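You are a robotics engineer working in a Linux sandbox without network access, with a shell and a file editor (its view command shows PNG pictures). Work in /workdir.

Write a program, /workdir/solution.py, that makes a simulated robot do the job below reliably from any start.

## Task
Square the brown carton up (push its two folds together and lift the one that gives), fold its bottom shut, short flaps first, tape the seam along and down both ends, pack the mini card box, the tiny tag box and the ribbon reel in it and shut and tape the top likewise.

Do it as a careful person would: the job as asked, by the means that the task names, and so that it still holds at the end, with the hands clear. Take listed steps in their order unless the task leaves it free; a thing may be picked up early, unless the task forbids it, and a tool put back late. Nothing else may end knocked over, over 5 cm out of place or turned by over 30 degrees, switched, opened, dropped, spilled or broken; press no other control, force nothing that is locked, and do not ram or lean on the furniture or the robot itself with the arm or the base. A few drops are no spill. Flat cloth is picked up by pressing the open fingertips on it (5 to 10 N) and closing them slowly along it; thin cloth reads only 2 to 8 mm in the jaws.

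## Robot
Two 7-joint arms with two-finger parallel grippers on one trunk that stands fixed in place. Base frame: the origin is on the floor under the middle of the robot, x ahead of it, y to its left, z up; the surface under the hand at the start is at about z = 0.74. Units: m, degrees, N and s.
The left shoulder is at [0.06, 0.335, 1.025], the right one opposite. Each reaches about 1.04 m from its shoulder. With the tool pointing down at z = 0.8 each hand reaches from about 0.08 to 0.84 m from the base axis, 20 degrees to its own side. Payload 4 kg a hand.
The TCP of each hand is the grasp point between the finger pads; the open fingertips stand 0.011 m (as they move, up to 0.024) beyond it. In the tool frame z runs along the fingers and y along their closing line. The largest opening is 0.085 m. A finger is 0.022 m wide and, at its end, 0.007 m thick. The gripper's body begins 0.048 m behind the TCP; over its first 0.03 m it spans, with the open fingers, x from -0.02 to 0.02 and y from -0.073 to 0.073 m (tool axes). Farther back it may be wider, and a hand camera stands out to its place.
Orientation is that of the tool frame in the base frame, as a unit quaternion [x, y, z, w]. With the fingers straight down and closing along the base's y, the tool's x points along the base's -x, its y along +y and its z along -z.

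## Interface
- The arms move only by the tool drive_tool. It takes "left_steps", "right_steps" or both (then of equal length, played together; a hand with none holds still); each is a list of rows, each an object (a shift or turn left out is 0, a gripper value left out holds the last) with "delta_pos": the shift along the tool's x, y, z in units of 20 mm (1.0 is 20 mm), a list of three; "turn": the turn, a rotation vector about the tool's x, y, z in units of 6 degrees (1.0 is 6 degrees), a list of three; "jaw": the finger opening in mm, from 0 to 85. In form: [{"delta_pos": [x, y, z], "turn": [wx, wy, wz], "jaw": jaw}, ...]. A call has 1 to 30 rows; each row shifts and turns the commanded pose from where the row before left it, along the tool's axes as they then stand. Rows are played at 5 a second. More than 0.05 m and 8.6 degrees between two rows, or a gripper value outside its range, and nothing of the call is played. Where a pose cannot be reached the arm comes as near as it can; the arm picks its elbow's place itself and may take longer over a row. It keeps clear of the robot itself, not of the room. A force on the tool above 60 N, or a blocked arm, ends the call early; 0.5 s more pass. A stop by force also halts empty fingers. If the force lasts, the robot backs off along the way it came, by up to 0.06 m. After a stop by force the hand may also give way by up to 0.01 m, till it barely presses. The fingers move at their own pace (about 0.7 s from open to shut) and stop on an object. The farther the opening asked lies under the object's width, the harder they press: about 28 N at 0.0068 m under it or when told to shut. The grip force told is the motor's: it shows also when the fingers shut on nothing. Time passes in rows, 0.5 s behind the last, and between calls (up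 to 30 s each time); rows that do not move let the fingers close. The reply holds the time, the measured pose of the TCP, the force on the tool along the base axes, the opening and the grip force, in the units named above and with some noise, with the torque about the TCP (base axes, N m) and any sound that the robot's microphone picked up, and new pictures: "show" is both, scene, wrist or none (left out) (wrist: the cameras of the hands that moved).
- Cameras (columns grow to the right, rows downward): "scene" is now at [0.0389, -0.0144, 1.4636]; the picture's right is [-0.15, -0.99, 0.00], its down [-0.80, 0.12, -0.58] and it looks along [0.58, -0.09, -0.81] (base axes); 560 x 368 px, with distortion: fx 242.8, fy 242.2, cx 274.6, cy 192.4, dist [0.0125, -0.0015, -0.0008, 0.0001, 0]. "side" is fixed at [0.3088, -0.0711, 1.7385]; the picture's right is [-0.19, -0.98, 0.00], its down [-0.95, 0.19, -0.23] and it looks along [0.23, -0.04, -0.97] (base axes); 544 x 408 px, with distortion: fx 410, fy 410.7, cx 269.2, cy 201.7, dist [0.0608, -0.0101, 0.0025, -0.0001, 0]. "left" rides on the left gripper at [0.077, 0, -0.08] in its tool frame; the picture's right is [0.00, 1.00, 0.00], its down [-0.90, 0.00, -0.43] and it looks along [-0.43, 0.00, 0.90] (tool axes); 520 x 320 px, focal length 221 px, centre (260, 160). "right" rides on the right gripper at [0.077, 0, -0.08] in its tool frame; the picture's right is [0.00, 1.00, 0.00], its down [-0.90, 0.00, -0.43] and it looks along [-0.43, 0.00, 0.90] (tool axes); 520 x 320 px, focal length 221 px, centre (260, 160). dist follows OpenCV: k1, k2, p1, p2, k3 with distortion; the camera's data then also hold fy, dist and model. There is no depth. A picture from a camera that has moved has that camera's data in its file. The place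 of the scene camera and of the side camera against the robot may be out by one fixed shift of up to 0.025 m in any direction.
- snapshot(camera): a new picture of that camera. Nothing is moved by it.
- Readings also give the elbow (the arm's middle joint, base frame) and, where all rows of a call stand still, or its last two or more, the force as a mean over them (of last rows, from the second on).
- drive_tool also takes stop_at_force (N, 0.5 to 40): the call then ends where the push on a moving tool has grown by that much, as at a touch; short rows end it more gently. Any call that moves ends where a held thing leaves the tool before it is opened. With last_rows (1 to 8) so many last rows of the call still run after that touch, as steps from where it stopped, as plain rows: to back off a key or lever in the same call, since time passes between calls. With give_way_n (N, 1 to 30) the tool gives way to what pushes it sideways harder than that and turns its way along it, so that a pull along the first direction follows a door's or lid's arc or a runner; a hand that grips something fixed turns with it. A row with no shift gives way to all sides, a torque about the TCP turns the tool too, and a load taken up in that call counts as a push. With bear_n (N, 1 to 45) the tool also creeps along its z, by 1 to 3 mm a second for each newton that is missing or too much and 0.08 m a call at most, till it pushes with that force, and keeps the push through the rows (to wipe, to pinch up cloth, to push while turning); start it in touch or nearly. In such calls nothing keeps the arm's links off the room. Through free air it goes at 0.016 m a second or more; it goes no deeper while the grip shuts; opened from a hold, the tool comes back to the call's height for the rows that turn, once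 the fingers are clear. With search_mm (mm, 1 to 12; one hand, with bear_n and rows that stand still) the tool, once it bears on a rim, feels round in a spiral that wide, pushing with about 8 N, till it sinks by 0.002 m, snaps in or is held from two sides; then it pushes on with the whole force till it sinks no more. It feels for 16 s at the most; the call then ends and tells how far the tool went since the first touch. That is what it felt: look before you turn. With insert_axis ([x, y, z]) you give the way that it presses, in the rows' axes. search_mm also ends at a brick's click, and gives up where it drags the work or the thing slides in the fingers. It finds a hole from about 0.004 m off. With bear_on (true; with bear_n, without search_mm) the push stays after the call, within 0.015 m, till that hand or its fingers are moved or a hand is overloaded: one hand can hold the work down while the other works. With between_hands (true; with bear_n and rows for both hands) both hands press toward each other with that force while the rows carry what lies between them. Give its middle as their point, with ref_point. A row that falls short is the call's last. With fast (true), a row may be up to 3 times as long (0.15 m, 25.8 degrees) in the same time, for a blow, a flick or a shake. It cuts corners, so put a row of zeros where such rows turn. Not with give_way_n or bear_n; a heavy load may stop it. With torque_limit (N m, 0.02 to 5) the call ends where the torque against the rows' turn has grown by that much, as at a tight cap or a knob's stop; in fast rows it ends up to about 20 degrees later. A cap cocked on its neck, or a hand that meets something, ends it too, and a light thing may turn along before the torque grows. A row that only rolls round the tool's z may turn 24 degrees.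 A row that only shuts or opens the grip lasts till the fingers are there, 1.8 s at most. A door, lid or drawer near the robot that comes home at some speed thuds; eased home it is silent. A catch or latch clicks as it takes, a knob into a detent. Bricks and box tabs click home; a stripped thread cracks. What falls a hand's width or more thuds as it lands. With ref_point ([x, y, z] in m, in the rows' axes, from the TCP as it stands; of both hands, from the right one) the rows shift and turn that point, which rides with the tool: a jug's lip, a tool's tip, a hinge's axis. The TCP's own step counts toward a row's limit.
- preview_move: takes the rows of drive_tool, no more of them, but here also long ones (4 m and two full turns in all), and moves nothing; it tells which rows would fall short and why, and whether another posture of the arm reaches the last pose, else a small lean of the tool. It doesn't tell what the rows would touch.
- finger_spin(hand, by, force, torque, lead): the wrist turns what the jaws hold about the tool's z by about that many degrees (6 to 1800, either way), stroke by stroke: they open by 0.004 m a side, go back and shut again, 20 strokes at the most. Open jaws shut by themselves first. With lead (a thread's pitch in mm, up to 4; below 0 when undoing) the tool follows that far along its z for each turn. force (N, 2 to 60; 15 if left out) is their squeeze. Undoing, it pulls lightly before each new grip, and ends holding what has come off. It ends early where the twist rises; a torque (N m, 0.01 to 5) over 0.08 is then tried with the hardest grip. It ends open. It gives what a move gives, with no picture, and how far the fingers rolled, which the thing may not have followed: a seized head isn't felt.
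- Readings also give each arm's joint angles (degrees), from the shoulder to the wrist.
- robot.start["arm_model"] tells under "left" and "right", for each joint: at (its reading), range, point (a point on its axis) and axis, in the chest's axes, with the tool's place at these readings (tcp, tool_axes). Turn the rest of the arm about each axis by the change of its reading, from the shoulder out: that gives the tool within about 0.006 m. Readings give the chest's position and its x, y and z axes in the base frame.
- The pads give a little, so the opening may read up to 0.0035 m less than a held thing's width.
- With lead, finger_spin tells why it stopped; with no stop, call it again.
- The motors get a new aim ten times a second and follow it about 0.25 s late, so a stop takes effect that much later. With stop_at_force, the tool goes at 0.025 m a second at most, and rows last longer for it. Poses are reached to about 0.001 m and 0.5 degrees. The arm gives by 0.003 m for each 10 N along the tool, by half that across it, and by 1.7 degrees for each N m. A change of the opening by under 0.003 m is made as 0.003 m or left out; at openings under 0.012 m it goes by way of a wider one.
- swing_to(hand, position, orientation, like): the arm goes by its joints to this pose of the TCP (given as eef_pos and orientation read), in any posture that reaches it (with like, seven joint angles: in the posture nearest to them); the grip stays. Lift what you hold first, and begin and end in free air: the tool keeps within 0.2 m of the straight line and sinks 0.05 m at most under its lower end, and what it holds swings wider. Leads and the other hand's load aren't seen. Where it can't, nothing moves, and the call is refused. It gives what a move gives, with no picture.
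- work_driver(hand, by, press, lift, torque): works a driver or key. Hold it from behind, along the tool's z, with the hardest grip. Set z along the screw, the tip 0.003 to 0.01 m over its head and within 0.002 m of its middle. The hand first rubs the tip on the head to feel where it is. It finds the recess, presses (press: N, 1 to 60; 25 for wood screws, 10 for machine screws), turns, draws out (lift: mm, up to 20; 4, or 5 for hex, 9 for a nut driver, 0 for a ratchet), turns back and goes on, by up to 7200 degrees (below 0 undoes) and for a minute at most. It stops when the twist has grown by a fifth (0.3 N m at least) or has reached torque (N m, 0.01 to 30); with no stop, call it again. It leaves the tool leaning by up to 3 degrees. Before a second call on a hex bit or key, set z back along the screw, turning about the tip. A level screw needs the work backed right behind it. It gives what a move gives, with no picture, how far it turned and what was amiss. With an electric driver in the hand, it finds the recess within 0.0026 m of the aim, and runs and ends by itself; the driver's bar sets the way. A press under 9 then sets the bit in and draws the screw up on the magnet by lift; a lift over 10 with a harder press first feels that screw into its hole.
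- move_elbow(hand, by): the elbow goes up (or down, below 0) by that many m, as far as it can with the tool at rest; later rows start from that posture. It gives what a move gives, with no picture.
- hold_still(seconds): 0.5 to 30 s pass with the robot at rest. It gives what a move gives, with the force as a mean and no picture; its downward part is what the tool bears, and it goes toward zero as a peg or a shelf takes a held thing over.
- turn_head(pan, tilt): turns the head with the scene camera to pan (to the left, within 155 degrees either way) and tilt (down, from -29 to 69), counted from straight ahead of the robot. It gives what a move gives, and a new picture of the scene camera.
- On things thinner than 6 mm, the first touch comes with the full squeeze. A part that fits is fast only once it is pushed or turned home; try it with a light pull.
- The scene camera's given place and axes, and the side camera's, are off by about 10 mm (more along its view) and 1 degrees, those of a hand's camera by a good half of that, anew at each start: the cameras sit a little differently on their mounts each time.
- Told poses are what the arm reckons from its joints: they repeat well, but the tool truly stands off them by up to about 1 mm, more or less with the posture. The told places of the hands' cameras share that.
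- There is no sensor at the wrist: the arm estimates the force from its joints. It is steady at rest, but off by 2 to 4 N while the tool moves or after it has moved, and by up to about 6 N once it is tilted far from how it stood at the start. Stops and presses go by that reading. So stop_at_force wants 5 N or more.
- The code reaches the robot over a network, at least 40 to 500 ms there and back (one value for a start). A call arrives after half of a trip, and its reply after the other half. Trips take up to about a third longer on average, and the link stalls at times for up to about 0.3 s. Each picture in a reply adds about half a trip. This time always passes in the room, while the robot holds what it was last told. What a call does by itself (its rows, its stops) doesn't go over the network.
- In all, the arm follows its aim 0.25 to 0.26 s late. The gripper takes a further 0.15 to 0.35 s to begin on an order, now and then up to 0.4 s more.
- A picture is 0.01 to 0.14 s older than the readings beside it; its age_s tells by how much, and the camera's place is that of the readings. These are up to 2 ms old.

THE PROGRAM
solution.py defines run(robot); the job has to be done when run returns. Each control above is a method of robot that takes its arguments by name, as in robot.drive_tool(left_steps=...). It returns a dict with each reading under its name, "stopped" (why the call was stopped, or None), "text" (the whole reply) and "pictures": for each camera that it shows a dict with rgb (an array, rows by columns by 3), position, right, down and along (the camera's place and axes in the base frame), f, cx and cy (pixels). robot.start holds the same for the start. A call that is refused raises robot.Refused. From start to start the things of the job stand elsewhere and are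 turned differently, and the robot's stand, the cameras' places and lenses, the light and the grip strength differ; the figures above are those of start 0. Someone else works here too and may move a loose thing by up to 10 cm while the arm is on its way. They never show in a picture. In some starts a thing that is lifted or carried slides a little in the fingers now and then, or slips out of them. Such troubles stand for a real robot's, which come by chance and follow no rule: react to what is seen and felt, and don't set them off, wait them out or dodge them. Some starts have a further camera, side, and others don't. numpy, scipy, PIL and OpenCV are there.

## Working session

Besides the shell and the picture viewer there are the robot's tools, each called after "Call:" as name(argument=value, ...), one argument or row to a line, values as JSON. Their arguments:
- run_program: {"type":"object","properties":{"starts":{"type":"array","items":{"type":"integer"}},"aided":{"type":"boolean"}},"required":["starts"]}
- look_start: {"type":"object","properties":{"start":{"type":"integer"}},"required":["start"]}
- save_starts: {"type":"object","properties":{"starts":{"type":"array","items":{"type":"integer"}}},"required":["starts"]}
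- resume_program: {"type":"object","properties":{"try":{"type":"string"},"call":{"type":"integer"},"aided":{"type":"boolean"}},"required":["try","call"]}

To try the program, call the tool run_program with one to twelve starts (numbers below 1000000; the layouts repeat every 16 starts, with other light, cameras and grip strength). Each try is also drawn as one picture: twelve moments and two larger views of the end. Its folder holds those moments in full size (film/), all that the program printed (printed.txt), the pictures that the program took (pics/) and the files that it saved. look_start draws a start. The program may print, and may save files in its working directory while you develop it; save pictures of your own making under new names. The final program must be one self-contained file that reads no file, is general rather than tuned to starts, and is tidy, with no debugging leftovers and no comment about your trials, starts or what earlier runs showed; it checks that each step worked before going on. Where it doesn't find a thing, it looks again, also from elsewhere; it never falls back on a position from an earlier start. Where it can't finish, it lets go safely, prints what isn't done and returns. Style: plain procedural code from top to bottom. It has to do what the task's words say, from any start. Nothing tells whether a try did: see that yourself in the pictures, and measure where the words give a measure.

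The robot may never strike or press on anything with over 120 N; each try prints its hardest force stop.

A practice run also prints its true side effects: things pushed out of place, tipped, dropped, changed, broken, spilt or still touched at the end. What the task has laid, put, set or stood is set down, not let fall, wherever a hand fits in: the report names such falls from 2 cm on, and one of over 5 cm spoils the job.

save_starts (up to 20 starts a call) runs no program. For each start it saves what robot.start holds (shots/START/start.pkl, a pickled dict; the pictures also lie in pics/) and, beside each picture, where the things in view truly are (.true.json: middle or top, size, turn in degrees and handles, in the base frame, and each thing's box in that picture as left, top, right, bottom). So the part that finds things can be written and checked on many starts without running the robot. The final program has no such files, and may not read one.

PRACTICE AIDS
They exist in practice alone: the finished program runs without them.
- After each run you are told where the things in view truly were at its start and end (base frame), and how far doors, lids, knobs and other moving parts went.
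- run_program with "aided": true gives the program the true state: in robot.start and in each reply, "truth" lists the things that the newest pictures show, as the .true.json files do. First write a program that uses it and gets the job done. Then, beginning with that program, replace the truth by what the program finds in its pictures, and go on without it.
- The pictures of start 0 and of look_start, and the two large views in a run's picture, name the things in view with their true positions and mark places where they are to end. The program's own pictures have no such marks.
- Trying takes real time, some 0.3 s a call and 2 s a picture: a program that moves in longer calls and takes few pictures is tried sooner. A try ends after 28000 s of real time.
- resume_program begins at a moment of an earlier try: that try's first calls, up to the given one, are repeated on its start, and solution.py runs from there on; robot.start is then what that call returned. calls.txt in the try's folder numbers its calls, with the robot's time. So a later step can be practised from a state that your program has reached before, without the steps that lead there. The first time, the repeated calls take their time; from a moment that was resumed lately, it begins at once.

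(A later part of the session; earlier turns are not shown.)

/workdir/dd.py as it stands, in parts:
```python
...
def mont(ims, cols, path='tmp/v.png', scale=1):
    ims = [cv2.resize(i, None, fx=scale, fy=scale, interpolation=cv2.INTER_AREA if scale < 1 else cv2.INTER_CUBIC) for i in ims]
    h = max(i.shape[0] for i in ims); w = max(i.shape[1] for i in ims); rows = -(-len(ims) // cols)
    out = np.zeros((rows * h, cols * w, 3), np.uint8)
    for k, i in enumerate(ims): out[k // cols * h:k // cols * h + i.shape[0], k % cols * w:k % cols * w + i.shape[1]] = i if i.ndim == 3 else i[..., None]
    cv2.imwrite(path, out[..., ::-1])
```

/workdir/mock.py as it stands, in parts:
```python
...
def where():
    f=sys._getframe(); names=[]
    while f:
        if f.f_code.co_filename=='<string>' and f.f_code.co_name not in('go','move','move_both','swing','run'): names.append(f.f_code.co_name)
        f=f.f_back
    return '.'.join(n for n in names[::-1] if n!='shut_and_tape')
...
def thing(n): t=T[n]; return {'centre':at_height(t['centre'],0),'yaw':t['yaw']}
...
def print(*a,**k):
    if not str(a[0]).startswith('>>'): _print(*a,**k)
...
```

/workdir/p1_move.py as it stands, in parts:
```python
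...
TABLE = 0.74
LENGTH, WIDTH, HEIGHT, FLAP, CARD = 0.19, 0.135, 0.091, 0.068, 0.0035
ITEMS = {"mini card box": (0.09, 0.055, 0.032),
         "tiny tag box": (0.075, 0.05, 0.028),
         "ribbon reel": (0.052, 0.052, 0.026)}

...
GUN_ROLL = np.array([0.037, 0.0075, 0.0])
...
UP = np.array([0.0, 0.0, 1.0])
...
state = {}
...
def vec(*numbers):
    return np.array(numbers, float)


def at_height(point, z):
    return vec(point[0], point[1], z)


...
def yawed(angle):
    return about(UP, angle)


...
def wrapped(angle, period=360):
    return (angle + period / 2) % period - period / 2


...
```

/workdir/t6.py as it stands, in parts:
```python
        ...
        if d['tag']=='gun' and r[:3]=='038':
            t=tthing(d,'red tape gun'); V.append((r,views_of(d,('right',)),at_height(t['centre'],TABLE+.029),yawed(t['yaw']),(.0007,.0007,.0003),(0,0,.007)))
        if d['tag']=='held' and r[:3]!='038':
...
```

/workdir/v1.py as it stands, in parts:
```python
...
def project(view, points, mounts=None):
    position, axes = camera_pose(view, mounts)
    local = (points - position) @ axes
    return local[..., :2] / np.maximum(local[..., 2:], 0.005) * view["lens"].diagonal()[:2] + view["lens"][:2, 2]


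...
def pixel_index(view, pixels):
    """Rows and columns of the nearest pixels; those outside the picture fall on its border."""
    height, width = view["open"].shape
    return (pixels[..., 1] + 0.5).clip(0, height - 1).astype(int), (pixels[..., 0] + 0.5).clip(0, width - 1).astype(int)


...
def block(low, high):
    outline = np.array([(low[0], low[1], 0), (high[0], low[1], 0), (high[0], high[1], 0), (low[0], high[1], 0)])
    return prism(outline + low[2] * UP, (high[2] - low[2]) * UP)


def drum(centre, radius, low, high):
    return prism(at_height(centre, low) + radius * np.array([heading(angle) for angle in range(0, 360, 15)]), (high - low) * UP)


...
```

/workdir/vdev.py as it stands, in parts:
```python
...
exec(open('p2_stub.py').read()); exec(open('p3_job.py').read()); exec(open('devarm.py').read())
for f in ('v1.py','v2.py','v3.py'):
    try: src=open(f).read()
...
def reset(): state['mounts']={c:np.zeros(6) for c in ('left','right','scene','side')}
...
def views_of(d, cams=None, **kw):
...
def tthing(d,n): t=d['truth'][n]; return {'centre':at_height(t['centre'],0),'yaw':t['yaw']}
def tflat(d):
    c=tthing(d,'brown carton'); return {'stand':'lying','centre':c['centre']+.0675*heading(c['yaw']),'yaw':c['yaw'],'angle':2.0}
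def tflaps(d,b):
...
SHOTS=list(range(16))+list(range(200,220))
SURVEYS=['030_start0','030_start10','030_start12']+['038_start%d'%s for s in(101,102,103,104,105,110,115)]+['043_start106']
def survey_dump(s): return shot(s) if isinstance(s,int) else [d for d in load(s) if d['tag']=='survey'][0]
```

View /workdir/tmp/v.png

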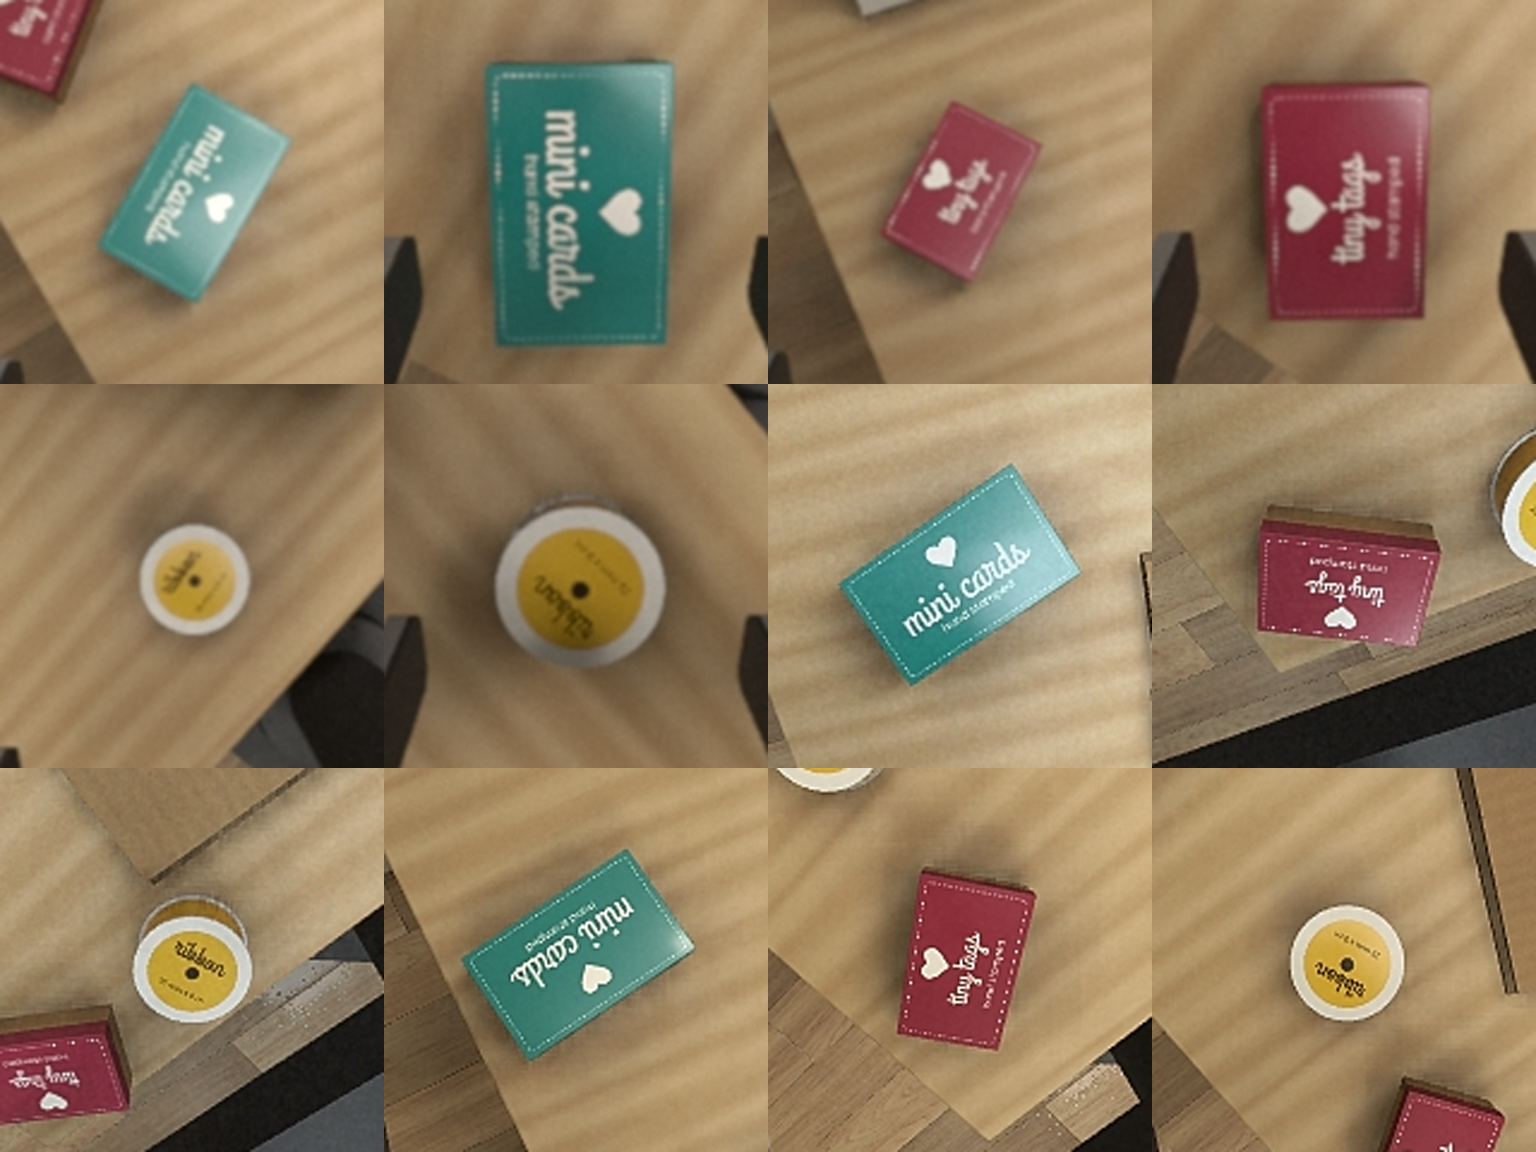

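```bash
cd /workdir && export OMP_NUM_THREADS=1 OPENBLAS_NUM_THREADS=1 && cat > v4.py <<'E'


# ---------------------------------------------------------------- colours

CELL = 0.004
GRID = np.dstack(np.meshgrid(np.arange(0.12, 1.05, CELL), np.arange(-1.0, 0.5, CELL), TABLE, indexing="ij"))
GUN, CARTON = "tape gun", "brown carton"
# Lowest and highest brightness, red over green and green over blue, as logarithms against the table's wood.
COLOURS = {"wood": ((-0.2, -0.07, -0.13), (9, 0.1, 0.16)),
           "card": ((-0.6, -0.02, -0.04), (-0.13, 0.17, 0.2)),
           "white": ((-0.35, -0.3, -0.6), (9, 0.0, -0.12)),
           "teal": ((-9, -9, -0.7), (9, -0.3, 0.1)),
           "crimson": ((-9, 0.3, -9), (9, 9, -0.27)),
           "red": ((-9, 0.3, -0.3), (9, 9, 0.1)),
           "orange": ((-9, 0.08, 0.05), (9, 0.45, 9)),
           "yellow": ((-0.8, -0.15, 0.18), (9, 0.15, 9))}


def tints_at(view, points):
    """Brightness and colour ratios at an array of points; NaN where the view doesn't show them."""
    pixels = project(view, points).clip(-9, 9999).astype(np.float32)
    rgb = cv2.remap(cv2.GaussianBlur(view["rgb"], (0, 0), 0.6), pixels, None, cv2.INTER_LINEAR)
    tints = np.log(rgb + 4.0) @ np.array([[1 / 3, 1, 0], [1 / 3, -1, 1], [1 / 3, 0, -1]])
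    return np.where(view["open"][pixel_index(view, pixels)][..., None], tints, np.nan)


def wood_tint(views):
    """The tint of the table, which is the most of what is bright in front of the robot."""
    ahead = (abs(GRID[..., 0] - 0.52) < 0.18) & (abs(GRID[..., 1] + 0.25) < 0.35)
    tints = np.vstack([tints_at(view, GRID)[ahead] for view in views])
    low, high = np.nanpercentile(tints[:, 0], (55, 90))
    return np.median(tints[(tints[:, 0] >= low) & (tints[:, 0] <= high)], axis=0)


def coloured(views, colour, points, unseen=0.0):
    """For each point, the share of the views that show a colour there."""
    low, high = COLOURS[colour]
    tints = np.array([tints_at(view, points) - state["wood"][view["camera"]] for view in views])
    seen, matching = np.isfinite(tints[..., 0]).sum(axis=0), ((tints > low) & (tints < high)).all(axis=-1).sum(axis=0)
    return np.where(seen > 0, matching / seen.clip(1), unseen)


def hulls_of(mask, least_area):
    """The convex hulls of a mask's patches that have an area, the largest first."""
    mask = cv2.morphologyEx(np.uint8(mask), cv2.MORPH_OPEN, np.ones((3, 3)))
    outlines = sorted(cv2.findContours(mask, cv2.RETR_EXTERNAL, cv2.CHAIN_APPROX_SIMPLE)[0], key=cv2.contourArea)[::-1]
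    return [cv2.convexHull(outline) for outline in outlines if cv2.contourArea(outline) * CELL ** 2 > least_area]


def map_table(view):
    """Notes for each cell how far it lies within the table's edge and off the white things that stand on it."""
    table = np.zeros(GRID.shape[:2], np.uint8)
    for hull in hulls_of(coloured([view], "wood", GRID), 0.1)[:1]:
        cv2.fillConvexPoly(table, hull, 1)
    free = table.copy()
    for hull in hulls_of(coloured([view], "white", GRID), 0.004):
        cv2.fillConvexPoly(free, hull, 0)
    inside, outside = (cv2.distanceTransform(mask, cv2.DIST_L2, 5) for mask in (free, 1 - free))
    state.update(table=cv2.dilate(table, np.ones((11, 11))) > 0, room=CELL * (inside - outside))


def table_room(point):
    cell = np.round((point - GRID[0, 0])[:2] / CELL).astype(int).clip(0, np.subtract(GRID.shape[:2], 1))
    return state["room"][tuple(cell)]


def patches(name):
    """How a thing looks from above: its height and its patches (colour, weight, outline), later ones over earlier."""
    def oblong(length, width, middle=(0, 0, 0)):
        return block(vec(-length, -width, 0) / 2, vec(length, width, 0) / 2)[0] + middle

    def disc(radius, middle=(0, 0, 0)):
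        return drum(middle, radius, 0, 0)[0]

    if name == CARTON:
        length, width = LENGTH + WIDTH, HEIGHT + 2 * FLAP
        return 0.008, [("card", -0.7, oblong(length + 0.05, width + 0.05)), ("card", 1, oblong(length, width))]
    if name == GUN:
        return 0.05, [("red", 0.35, oblong(0.128, 0.02, (-0.088, -0.017, 0))), ("orange", 0.3, disc(0.054, GUN_ROLL)),
                      ("red", 0.35, disc(0.037, GUN_ROLL))]
    length, width, height = ITEMS[name]
    if name == "ribbon reel":
        return height, [("yellow", -0.7, disc(0.06)), ("white", 0.4, disc(0.027)), ("yellow", 0.6, disc(0.018))]
    colour = "teal" if name == "mini card box" else "crimson"
    return height, [(colour, -0.7, oblong(length + 0.03, width + 0.03)), (colour, 1, oblong(length, width))]


def spot(name, views):
    """Where on the table a thing's colours are matched best, and how well (up to 1)."""
    height, parts = patches(name)
    maps = {colour: np.float32(coloured(views, colour, GRID + height * UP, 0.15)) for colour, _, _ in parts}
    half = int(max(np.linalg.norm(outline, axis=1).max() for _, _, outline in parts) / CELL) + 1
    found = []
    for yaw in range(0, {GUN: 360, "ribbon reel": 1}.get(name, 180), 5):
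        stencil = np.zeros((2 * half + 1,) * 2, np.uint8)
        for index, (_, _, outline) in enumerate(parts, 1):
            cv2.fillConvexPoly(stencil, np.int32(((outline @ yawed(yaw).T)[:, 1::-1] / CELL + half) * 16), index, shift=4)
        match = state["table"] * sum(weight * cv2.filter2D(maps[colour], -1, (stencil == index) / (stencil == index).sum())
                                     for index, (colour, weight, _) in enumerate(parts, 1))
        found.append({"centre": at_height(GRID.reshape(-1, 3)[match.argmax()], 0), "yaw": yaw, "match": match.max()})
    return max(found, key=lambda thing: thing["match"])
E
sed -i 's/^GUN_ROLL = .*/GUN_ROLL = np.array([0.0353, 0.01, 0.0])/' p1_move.py
sed -i "s/('v1.py','v2.py','v3.py')/('v1.py','v2.py','v3.py','v4.py','v5.py')/" vdev.py
cat > t7.py <<'E'
exec(open('vdev.py').read())
line_maps=lambda rgb:(np.zeros((1,1,1)),)*2
from multiprocessing import Pool
cv2.setNumThreads(1)
def one(s):
    reset(); d=survey_dump(s); v=views_of(d,('scene',)); t0=time.time()
    state['wood']={'scene':wood_tint(v)}; map_table(v[0]); out='%4s'%str(s)[-3:]
    for n,tn,per in [(CARTON,0,180),(GUN,'red tape gun',360)]+[(n,n,180) for n in ITEMS]:
        f=spot(n,v); t=tflat(d) if n==CARTON else tthing(d,tn) if tn in d['truth'] else None
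        out+=' | %.2f'%f['match']+(' %3.0f %3.0f'%(np.linalg.norm(f['centre']-t['centre'])*1000,wrapped(f['yaw']-t['yaw'],per)*(n!='ribbon reel')) if t else '        ')
    im=cv2.remap(v[0]['rgb'],project(v[0],GRID).astype(np.float32),None,1); im[np.abs(state['room'])<.005]=(0,0,255)
    return out+' %.1fs'%(time.time()-t0),im[::-1,::-1]
R=Pool(2).map(one,SURVEYS+SHOTS)
for r in R: print(r[0])
mont([r[1] for r in R[:20]],4)
E
python3 t7.py
```

```text
 rt0 | 0.82  39  -2 | 0.89  39  -5 | 0.70  41  -9 | 0.12 1106 -54 | 0.40 942  -0 2.6s
 t10 | 0.84  15   0 | 0.91  17  -8 | 0.92  16   1 | 0.73  16   7 | 0.48  18  -0 2.6s
 t12 | 0.71  14   0 | 0.88  20  -3 | 0.91  19  -3 | 0.85  13   1 | 0.51  26  -0 2.6s
 101 | 0.82  42   1 | 0.88  43  -4 | 0.91  39   1 | 0.78  44  -3 | 0.53  38   0 2.6s
 102 | 0.87  16  -4 | 0.86   4  -8 | 0.94  15   0 | 0.77  16  -5 | 0.44   8  -0 2.5s
 103 | 0.89  12   0 | 0.87  12  -1 | 0.91  10  -1 | 0.73  12  14 | 0.50  10  -0 2.5s
 104 | 0.65  23  -3 | 0.92  27  -7 | 0.92  10  -2 | 0.12 1258  33 | 0.72   6  -0 2.6s
 105 | 0.79 442  74 | 0.87  40 -10 | 0.91  38  -1 | 0.71  38   3 | 0.48  41  -0 2.6s
 110 | 0.88   7   1 | 0.89   3  -8 | 0.90   8   2 | 0.81  10  -1 | 0.68   9  -0 2.6s
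 115 | 0.85  14   3 | 0.90  15  -5 | 0.94  15  -1 | 0.80  15   7 | 0.61  17  -0 2.5s
 106 | 0.79   2   5 | 0.92   6  -8 | 0.91  13   1 | 0.73  11   7 | 0.44  11  -0 2.5s
   0 | 0.81  38  -2 | 0.89  38  -5 | 0.91  42   1 | 0.74  40   1 | 0.40 946  -0 3.0s
   1 | 0.76  18   2 | 0.84  19  -5 | 0.96  15  -3 | 0.77  14  -7 | 0.47  17   0 2.5s
   2 | 0.69   7   2 | 0.92   4  -6 | 0.95  15   5 | 0.29  23   7 | 0.49  11  -0 2.6s
   3 | 0.79  24   3 | 0.89  30  -5 | 0.91  17  -1 | 0.79  15   7 | 0.59  20  -0 2.6s
   4 | 0.82  16   0 | 0.93  11  -8 | 0.93  23  -1 | 0.72  20  -1 | 0.51  21  -0 2.7s
   5 | 0.82  30   1 | 0.90  38  -4 | 0.94  28   1 | 0.81  30  -3 | 0.69  27   0 3.0s
   6 | 0.84  11  -4 | 0.30  26 -18 | 0.81  18   0 | 0.78  16  -5 | 0.53  25  -0 2.7s
   7 | 0.86  15   0 | 0.90  16  -6 | 0.92  18  -1 | 0.79  18  -1 | 0.54  24  -0 2.6s
   8 | 0.42 274 -83 | 0.60  83 148 | 0.59  58   3 | 0.11 465 -57 | 0.40 779  -0 3.1s
   9 | 0.85  30  -1 | 0.90  24 -10 | 0.76  31   4 | 0.72  28  -7 | 0.49  28  -0 2.6s
  10 | 0.88  13   0 | 0.91  17  -8 | 0.93  16   1 | 0.75  16   7 | 0.53  21  -0 2.6s
  11 | 0.79  30   0 | 0.88  37  -5 | 0.78  37  -5 | 0.82  33  -2 | 0.46  39   0 2.6s
  12 | 0.77  18   0 | 0.84  25  -3 | 0.91  17  -3 | 0.83  14   1 | 0.50  26  -0 3.0s
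  13 | 0.84  19  -2 | 0.90  19  -6 | 0.92  12  -1 | 0.79  12  -2 | 0.49  14   0 2.6s
  14 | 0.81  32   1 | 0.16 227  47 | 0.92  30   2 | 0.82  32  -1 | 0.65  29  -0 3.4s
  15 | 0.77  17   2 | 0.90  23  -7 | 0.95  20   0 | 0.75  16   5 | 0.48  28   0 3.1s
 200 | 0.79  22  -3 | 0.90  19  -7 | 0.90  29   3 | 0.56  38  -2 | 0.62  31  -0 3.0s
 201 | 0.78   6   4 | 0.91  16 -10 | 0.89   9  -1 | 0.78  13   3 | 0.47   5  -0 2.8s
 202 | 0.77  11   0 | 0.26  38  87 | 0.91  10   1 | 0.76  13   7 | 0.46  18  -0 2.6s
 203 | 0.83  14   0 | 0.86  15  -5 | 0.94   9  -5 | 0.71  10  -2 | 0.47   7   0 2.6s
 204 | 0.75   7   0 | 0.88  15  -3 | 0.92   4   2 | 0.85   7   1 | 0.48   4  -0 2.6s
 205 | 0.78  26   3 | 0.90  26  -6 | 0.90  26  -1 | 0.81  20  -2 | 0.50  33   0 2.7s
 206 | 0.88  14   1 | 0.90  19  -8 | 0.90   8   2 | 0.78  13  -1 | 0.64  13  -0 2.8s
 207 | 0.83  31   2 | 0.91  31  -7 | 0.99  27   0 | 0.79  28   5 | 0.43  33   0 2.6s
 208 | 0.80  17   3 | 0.89  11  -5 | 0.92  21   1 | 0.71  19   1 | 0.41  20  -0 2.6s
 209 | 0.71  11   2 | 0.86         | 0.93  25  -3 | 0.73  22  -7 | 0.49  20   0 2.6s
 210 | 0.75   7   2 | 0.91  11  -6 | 0.94  10   0 | 0.49  18  -3 | 0.54   9  -0 3.1s
 211 | 0.83  26   3 | 0.90  29  -5 | 0.93  25  -1 | 0.69  26   7 | 0.43  23  -0 2.5s
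 212 | 0.78  25   0 | 0.93  35 -13 | 0.91  20  -1 | 0.78  18  -1 | 0.56  16  -0 2.5s
 213 | 0.80  19   1 | 0.89  26  -4 | 0.95  15   1 | 0.78  16  -3 | 0.64  16   0 2.5s
 214 | 0.90  36  -4 | 0.85  38  -8 | 0.95  34   0 | 0.69  31  -5 | 0.48  40  -0 2.5s
 215 | 0.78  33   0 | 0.90  34  -6 | 0.92  31  -1 | 0.73  29  14 | 0.53  35  -0 2.5s
 216 | 0.78  19  -3 | 0.90  34  -7 | 0.90  21   3 | 0.77  25  -2 | 0.65  28  -0 2.5s
 217 | 0.81 484  74 | 0.90  24 -10 | 0.91  18  -1 | 0.75  16   3 | 0.48  15  -0 2.4s
 218 | 0.78  16   0 | 0.90  10  -8 | 0.92  13   1 | 0.75  13   7 | 0.46   5  -0 2.5s
 219 | 0.75  23   5 | 0.88  24  -5 | 0.71  26 -15 | 0.72  30  -2 | 0.43  32   0 2.5s
```

View /workdir/tmp/v.png

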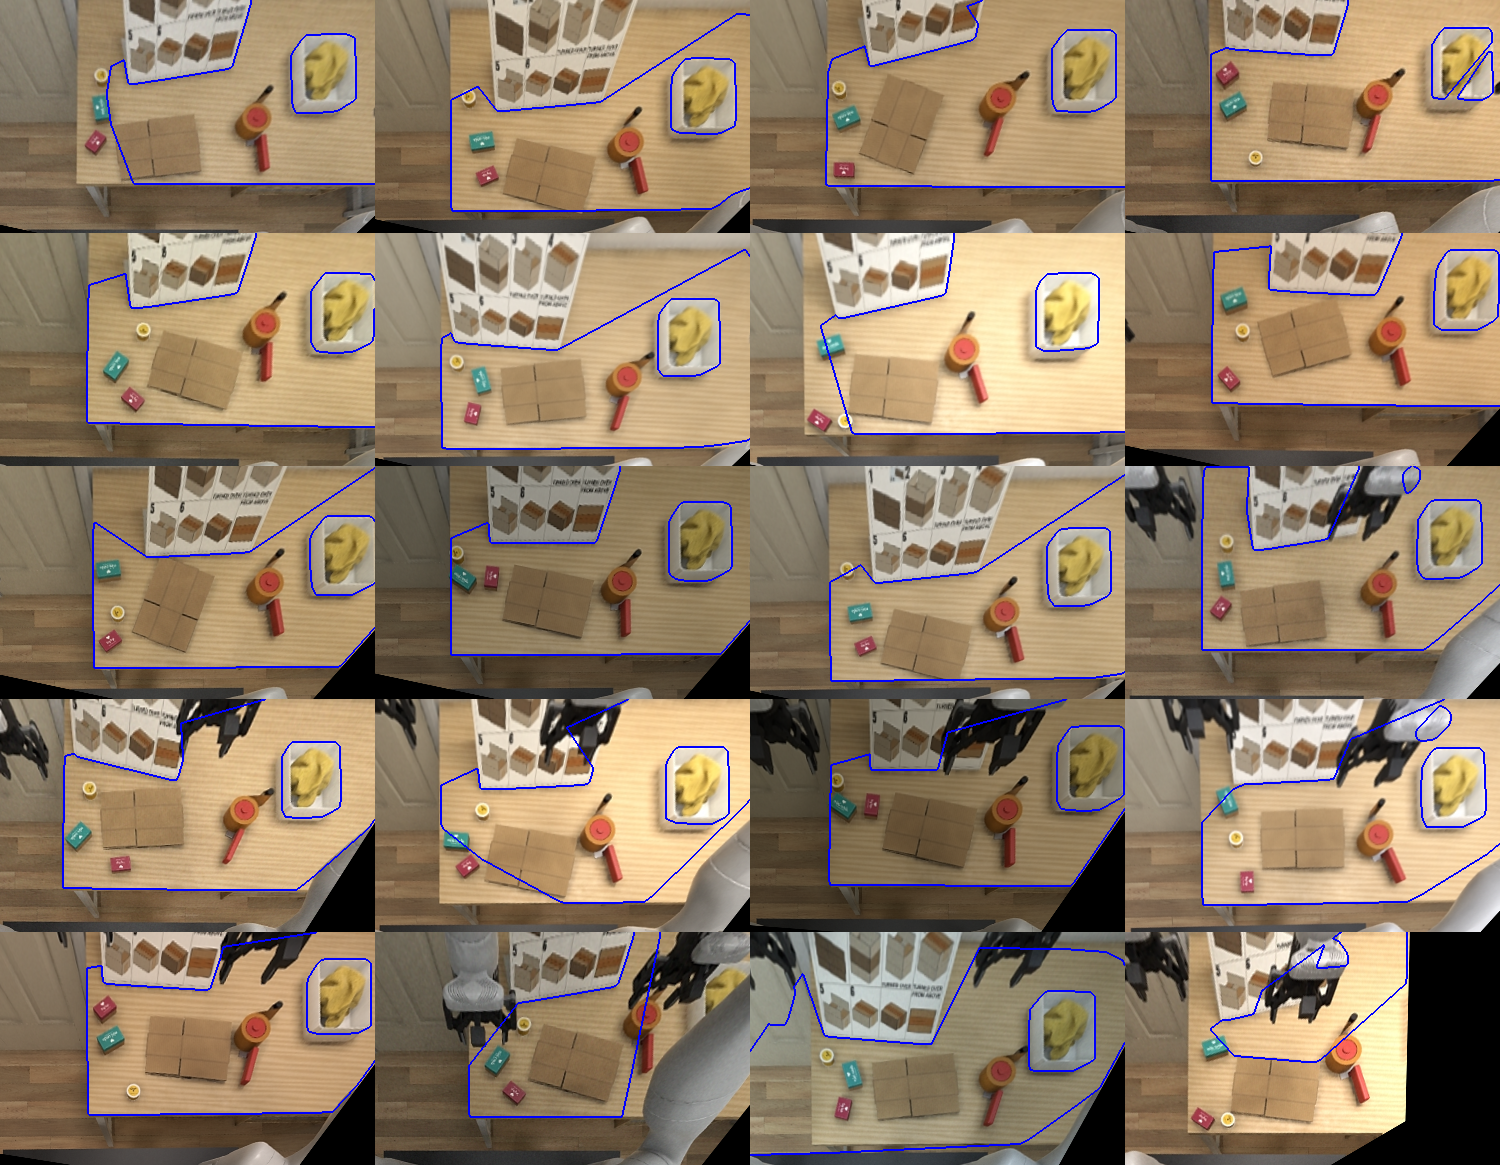

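```bash
cd /workdir && export OMP_NUM_THREADS=1 OPENBLAS_NUM_THREADS=1 && python3 - <<'E'
s=open('v4.py').read()
a=s.index('def hulls_of'); b=s.index('def table_room')
s=s[:a]+'''def table_top(view):
    """The cells of the table: those behind the two straight edges at which its bright top ends."""
    def edge(shade):
        steps = np.nan_to_num(shade[3:] - shade[:-3])
        steps = np.median(steps, axis=1) + steps.mean(axis=1)
        return steps.max(), steps.argmax() + 1.5

    tops = []
    for yaw in np.arange(-15, 15.1, 1.5):
        shade = (tints_at(view, GRID @ yawed(yaw).T)[..., 0] - state["wood"][view["camera"]][0]).clip(-0.7, 0)
        near_step, near = edge(shade[:, (abs(GRID[0, :, 1] + 0.2) < 0.3)])
        left_step, left = edge(shade[int(near):int(near) + 80, ::-1].T)
        x, y, _ = np.moveaxis(GRID @ yawed(yaw) - GRID[0, -1], -1, 0) / CELL
        tops.append((near_step + left_step, (x > near) & (-y > left)))
    return max(tops, key=lambda top: top[0])[1]


def map_table(view):
    """Notes for each cell how far it lies within the table's edges and off the large white things that stand on it."""
    top, taken = np.uint8(table_top(view)), np.zeros(GRID.shape[:2], np.uint8)
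    white = cv2.morphologyEx(np.uint8(coloured([view], "white", GRID)), cv2.MORPH_OPEN, np.ones((3, 3)))
    for outline in cv2.findContours(white * top, cv2.RETR_EXTERNAL, cv2.CHAIN_APPROX_SIMPLE)[0]:
        if cv2.contourArea(outline) * CELL ** 2 > 0.004:
            cv2.fillConvexPoly(taken, cv2.convexHull(outline), 1)
    inside, outside = (cv2.distanceTransform(mask, cv2.DIST_L2, 5) for mask in (top > taken, top <= taken) for mask in [np.uint8(mask)])
    state["room"] = CELL * (inside - outside)


'''+s[b:]
s=s.replace('''maps = {colour: np.float32(coloured(views, colour, GRID + height * UP, 0.15)) for colour, _, _ in parts}''','''maps = {colour: np.float32(coloured(views, colour, GRID + height * UP, 0.15)) for colour, _, _ in parts}
    allowed = state["room"] > (0.08 if name == CARTON else -0.01)''')
s=s.replace('''match = state["table"] * sum(''','''match = allowed * sum(''')
s=s.replace('''"yellow": ((-0.8, -0.15, 0.18), (9, 0.15, 9))''','''"yellow": ((-0.8, -0.15, 0.15), (9, 0.11, 9))''')
s=s.replace('''[("yellow", -0.7, disc(0.06)), ("white", 0.4, disc(0.027)), ("yellow", 0.6, disc(0.018))]''','''[("yellow", -2, disc(0.06)), ("white", 0.3, disc(0.027)), ("yellow", 0.8, disc(0.017))]''')
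s=s.replace('''"wood": ((-0.2, -0.07, -0.13), (9, 0.1, 0.16)),
           ''','')
s=s.replace("return 0.05, [(\"red\"","return 0.044, [(\"red\"")
open('v4.py','w').write(s)
s=open('t7.py').read()
s=s.replace("        out+=' | %.2f'%f['match']+","        room=state['room']; state['room']=np.where(np.linalg.norm((GRID-f['centre'])[...,:2],axis=2)<(.17 if n==CARTON else .07 if n!=GUN else .12),-1,room); f2=spot(n,v); state['room']=room\n        out+=' | %.2f/%.2f'%(f['match'],f2['match'])+").replace("range(20)","range(20)").replace("+' %.1fs'%(time.time()-t0)","")
open('t7.py','w').write(s)
E
python3 t7.py
```

```text
 rt0 | 0.82/0.61  39  -2 | 0.89/0.37  29  -5 | 0.90/0.13  42   1 | 0.74/0.12  41   1 | 0.55/0.30  45  -0
 t10 | 0.84/0.40  15   0 | 0.92/0.37  19  -8 | 0.92/0.12  16   1 | 0.73/0.12  16   7 | 0.67/0.30  21  -0
 t12 | 0.71/0.40  14   0 | 0.88/0.35  29  -3 | 0.91/0.12  19  -3 | 0.85/0.12  13   1 | 0.68/0.30  26  -0
 101 | 0.82/0.35  42   1 | 0.88/0.34  44  -4 | 0.91/0.12  39   1 | 0.78/0.12  44  -3 | 0.75/0.30  38   0
 102 | 0.87/0.32  16  -4 | 0.87/0.37   2  -8 | 0.94/0.13  15   0 | 0.77/0.12  16  -5 | 0.62/0.30  12  -0
 103 | 0.89/0.38  12   0 | 0.88/0.35   2  -1 | 0.91/0.12  10  -1 | 0.73/0.12  12  14 | 0.68/0.30  10  -0
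 104 | 0.65/0.53  23  -3 | 0.92/0.38  35  -7 | 0.92/0.12  10  -2 | 0.81/0.12   4   3 | 0.88/0.30   6  -0
 105 | 0.79/0.78 442  74 | 0.88/0.38  47 -10 | 0.91/0.11  38  -1 | 0.71/0.12  38   3 | 0.66/0.30  41  -0
 110 | 0.88/0.40   7   1 | 0.89/0.37  12  -8 | 0.90/0.11   8   2 | 0.81/0.10  10  -1 | 0.82/0.30   9  -0
 115 | 0.85/0.39  14   3 | 0.91/0.37  12  -5 | 0.94/0.13  15  -1 | 0.80/0.11  15   7 | 0.80/0.30  17  -0
 106 | 0.79/0.38   2   5 | 0.93/0.36   6  -8 | 0.91/0.11  13   1 | 0.73/0.12  11   7 | 0.61/0.30  11  -0
   0 | 0.81/0.57  38  -2 | 0.90/0.35  32  -5 | 0.91/0.12  42   1 | 0.74/0.11  40   1 | 0.57/0.30  45  -0
   1 | 0.76/0.34  18   2 | 0.85/0.35  14  -5 | 0.96/0.11  15  -3 | 0.77/0.12  14  -7 | 0.68/0.30  17   0
   2 | 0.69/0.52   7   2 | 0.92/0.37   7  -6 | 0.95/0.12  15   5 | 0.78/0.10  17  -3 | 0.70/0.30  11  -0
   3 | 0.79/0.51  24   3 | 0.89/0.37  38  -5 | 0.91/0.16  17  -1 | 0.79/0.11  15   7 | 0.75/0.30  20  -0
   4 | 0.82/0.36  16   0 | 0.93/0.37   5  -8 | 0.93/0.14  23  -1 | 0.72/0.11  20  -1 | 0.69/0.30  21  -0
   5 | 0.82/0.35  30   1 | 0.90/0.36  41  -4 | 0.94/0.11  28   1 | 0.81/0.12  30  -3 | 0.85/0.30  27   0
   6 | 0.84/0.30  11  -4 | 0.30/0.23  31 -18 | 0.81/0.12  18   0 | 0.78/0.11  16  -5 | 0.67/0.30  25  -0
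   7 | 0.86/0.62  15   0 | 0.90/0.36  18  -1 | 0.92/0.15  18  -1 | 0.79/0.12  18  -1 | 0.71/0.30  24  -0
   8 | 0.66/0.59  46  -3 | 0.89/0.38  53  -7 | 0.92/0.12  34   3 | 0.79/0.11  35  -2 | 0.84/0.30  34  -0
   9 | 0.85/0.59  30  -1 | 0.91/0.38  32 -10 | 0.76/0.12  31   4 | 0.72/0.11  28  -7 | 0.68/0.29  24  -0
  10 | 0.88/0.34  13   0 | 0.91/0.41  19  -8 | 0.93/0.12  16   1 | 0.75/0.12  16   7 | 0.70/0.30  21  -0
  11 | 0.79/0.37  30   0 | 0.87/0.37  41  -5 | 0.93/0.11  30  -5 | 0.82/0.11  33  -2 | 0.63/0.30  40   0
  12 | 0.77/0.31  18   0 | 0.84/0.35  30  -3 | 0.91/0.12  17  -3 | 0.83/0.11  14   1 | 0.66/0.30  26  -0
  13 | 0.84/0.34  19  -2 | 0.89/0.39  24  -6 | 0.92/0.16  12  -1 | 0.79/0.11  12  -2 | 0.61/0.30  14   0
  14 | 0.81/0.42  32   1 | 0.16/0.15 210  17 | 0.92/0.10  30   2 | 0.82/0.10  32  -1 | 0.82/0.30  29  -0
  15 | 0.77/0.31  17   2 | 0.91/0.37  27  -7 | 0.95/0.11  20   0 | 0.75/0.11  16   5 | 0.65/0.30  28   0
 200 | 0.79/0.47  22  -3 | 0.91/0.35  23  -7 | 0.90/0.11  29   3 | 0.71/0.11  27  -2 | 0.79/0.30  31  -0
 201 | 0.78/0.74   6   4 | 0.91/0.40  17 -10 | 0.89/0.11   9  -1 | 0.78/0.11  13   3 | 0.65/0.30   2  -0
 202 | 0.77/0.35  11   0 | 0.26/0.17  38  87 | 0.91/0.11  10   1 | 0.76/0.11  13   7 | 0.61/0.29  18  -0
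 203 | 0.83/0.36  14   0 | 0.87/0.36   7  -5 | 0.94/0.11   9  -5 | 0.71/0.11  10  -2 | 0.67/0.30   7   0
 204 | 0.75/0.35   7   0 | 0.89/0.34  20  -3 | 0.92/0.11   4   2 | 0.85/0.11   7   1 | 0.66/0.30   4  -0
 205 | 0.78/0.36  26   3 | 0.89/0.38  31  -6 | 0.90/0.18  26  -1 | 0.81/0.11  20  -2 | 0.68/0.30  33   0
 206 | 0.88/0.68  14   1 | 0.90/0.41  27  -8 | 0.90/0.12   8   2 | 0.78/0.12  13  -1 | 0.79/0.30  13  -0
 207 | 0.83/0.35  31   2 | 0.91/0.38  37  -7 | 0.99/0.12  27   0 | 0.79/0.11  28   5 | 0.54/0.30  33   0
 208 | 0.80/0.53  17   3 | 0.89/0.38   6 -10 | 0.92/0.13  21   1 | 0.71/0.11  19   1 | 0.55/0.30  20  -0
 209 | 0.71/0.38  11   2 | 0.87/0.37         | 0.93/0.14  25  -3 | 0.73/0.11  22  -7 | 0.68/0.30  20   0
 210 | 0.75/0.41   7   2 | 0.91/0.35   2  -6 | 0.94/0.10  10   0 | 0.77/0.11  10  -3 | 0.72/0.30   9  -0
 211 | 0.83/0.38  26   3 | 0.91/0.38  35  -5 | 0.93/0.11  25  -1 | 0.69/0.11  26   7 | 0.59/0.30  23  -0
 212 | 0.78/0.36  25   0 | 0.93/0.40  40 -13 | 0.91/0.18  20  -1 | 0.78/0.11  18  -1 | 0.73/0.30  16  -0
 213 | 0.80/0.35  19   1 | 0.89/0.35  32  -4 | 0.95/0.11  15   1 | 0.78/0.12  16  -3 | 0.81/0.30  16   0
 214 | 0.90/0.31  36  -4 | 0.86/0.35  43  -8 | 0.95/0.13  34   0 | 0.69/0.12  31  -5 | 0.67/0.30  36  -0
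 215 | 0.78/0.44  33   0 | 0.90/0.38  40  -6 | 0.92/0.14  31  -1 | 0.73/0.11  29  14 | 0.71/0.30  35  -0
 216 | 0.78/0.34  19  -3 | 0.90/0.34  31  -7 | 0.90/0.10  21   3 | 0.77/0.10  25  -2 | 0.83/0.30  28  -0
 217 | 0.81/0.78 484  74 | 0.90/0.40  28 -10 | 0.91/0.11  18  -1 | 0.75/0.11  16   3 | 0.64/0.30  15  -0
 218 | 0.78/0.35  16   0 | 0.90/0.40  19  -8 | 0.92/0.11  13   1 | 0.75/0.11  13   7 | 0.63/0.30   5  -0
 219 | 0.75/0.42  23   5 | 0.88/0.37  21  -5 | 0.94/0.11  29  -5 | 0.72/0.11  30  -2 | 0.60/0.36  32   0
```

View /workdir/tmp/v.png

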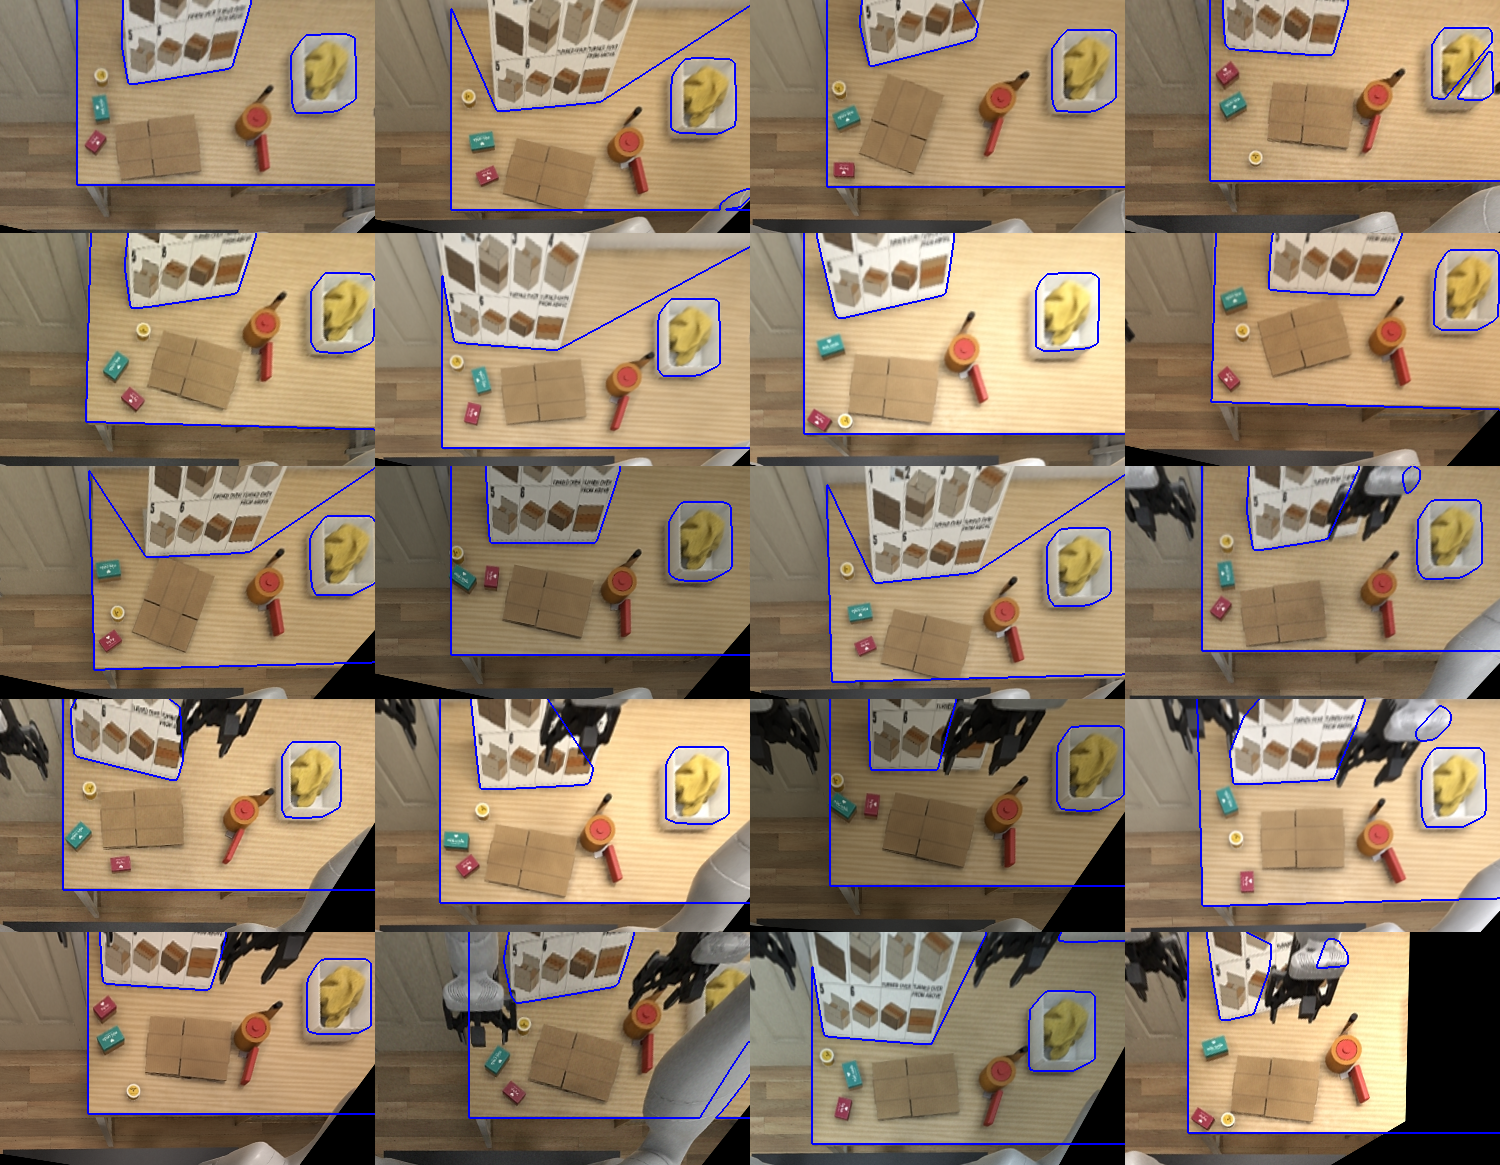

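```bash
cd /workdir && export OMP_NUM_THREADS=1 OPENBLAS_NUM_THREADS=1 && for r in 036_start0 043_start101 043_start106 045_start101 047_start101; do echo $r; python3 dv.py $r; done; python3 dv.py 043_start101 3 1.1 21l 23s@150,100,430,300 23l 24l 19l 19s@150,100,430,300
```

```text
036_start0
0:box#156sl 1:held#157r 2:far#169l 3:held#173r 4:box#197sl 5:box#224sl 6:box#240sl 7:item#242l 8:item#246l 9:box#253sl 10:box#265sl 11:item#267l 12:item#269l 13:box#276sl 14:box#286sl 15:item#289l 16:item#293l 17:item#295l 18:item#299l 19:item#304l 20:item#306l 21:box#314sl 22:box#326sl 23:box#344sl
043_start101
0:survey#6s 1:calib#9l 2:calib#13l 3:calib#17l 4:calib#20r 5:calib#22r 6:calib#24r 7:box#30sl 8:box#45sl 9:box#80sl 10:box#97sl 11:box#107sl 12:box#117sl 13:box#129sl 14:box#141sl 15:box#154sl 16:box#168sl 17:gun#170r 18:box#183sl 19:box#189sl 20:held#190r 21:far#202l 22:held#206r 23:box#228sl 24:box#247sl 25:box#264sl 26:item#266l 27:item#268l 28:box#276sl 29:box#287sl 30:item#289l 31:item#291l 32:box#298sl 33:box#308sl 34:item#310l 35:item#312l 36:box#320sl 37:box#331sl 38:box#348sl
043_start106
0:survey#6s 1:calib#8l 2:calib#10l 3:calib#12l 4:calib#17r 5:calib#21r 6:calib#25r 7:box#32sl 8:box#45sl 9:box#78sl 10:box#95sl 11:box#105sl 12:box#115sl 13:box#125sl 14:box#138sl 15:box#151sl 16:box#162sl 17:gun#164r 18:box#175sl 19:box#181sl 20:held#182r 21:far#193l 22:held#197r 23:box#217sl 24:box#237sl 25:box#249sl 26:item#251l 27:item#253l 28:box#260sl 29:box#272sl 30:item#274l 31:item#276l 32:box#283sl 33:box#293sl 34:item#295l 35:item#297l 36:box#304sl
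045_start101
0:box#304sl 1:box#323sl 2:item#325l 3:item#328l 4:box#335sl 5:box#345sl 6:hold#360slr 7:box#367sl 8:hold#379slr 9:box#386sl 10:gun#388r 11:box#401sl 12:box#408sl 13:held#409r 14:far#417l 15:held#421r 16:box#441sl 17:end#444s
047_start101
0:box#304sl 1:box#322sl 2:item#324l 3:item#326l 4:box#334sl 5:box#344sl 6:box#360sl 7:box#373sl 8:box#389sl 9:box#403sl 10:box#418sl 11:box#437sl 12:gun#439r 13:box#452sl 14:box#459sl 15:held#460r 16:far#477l 17:held#481r 18:tab#508l
```

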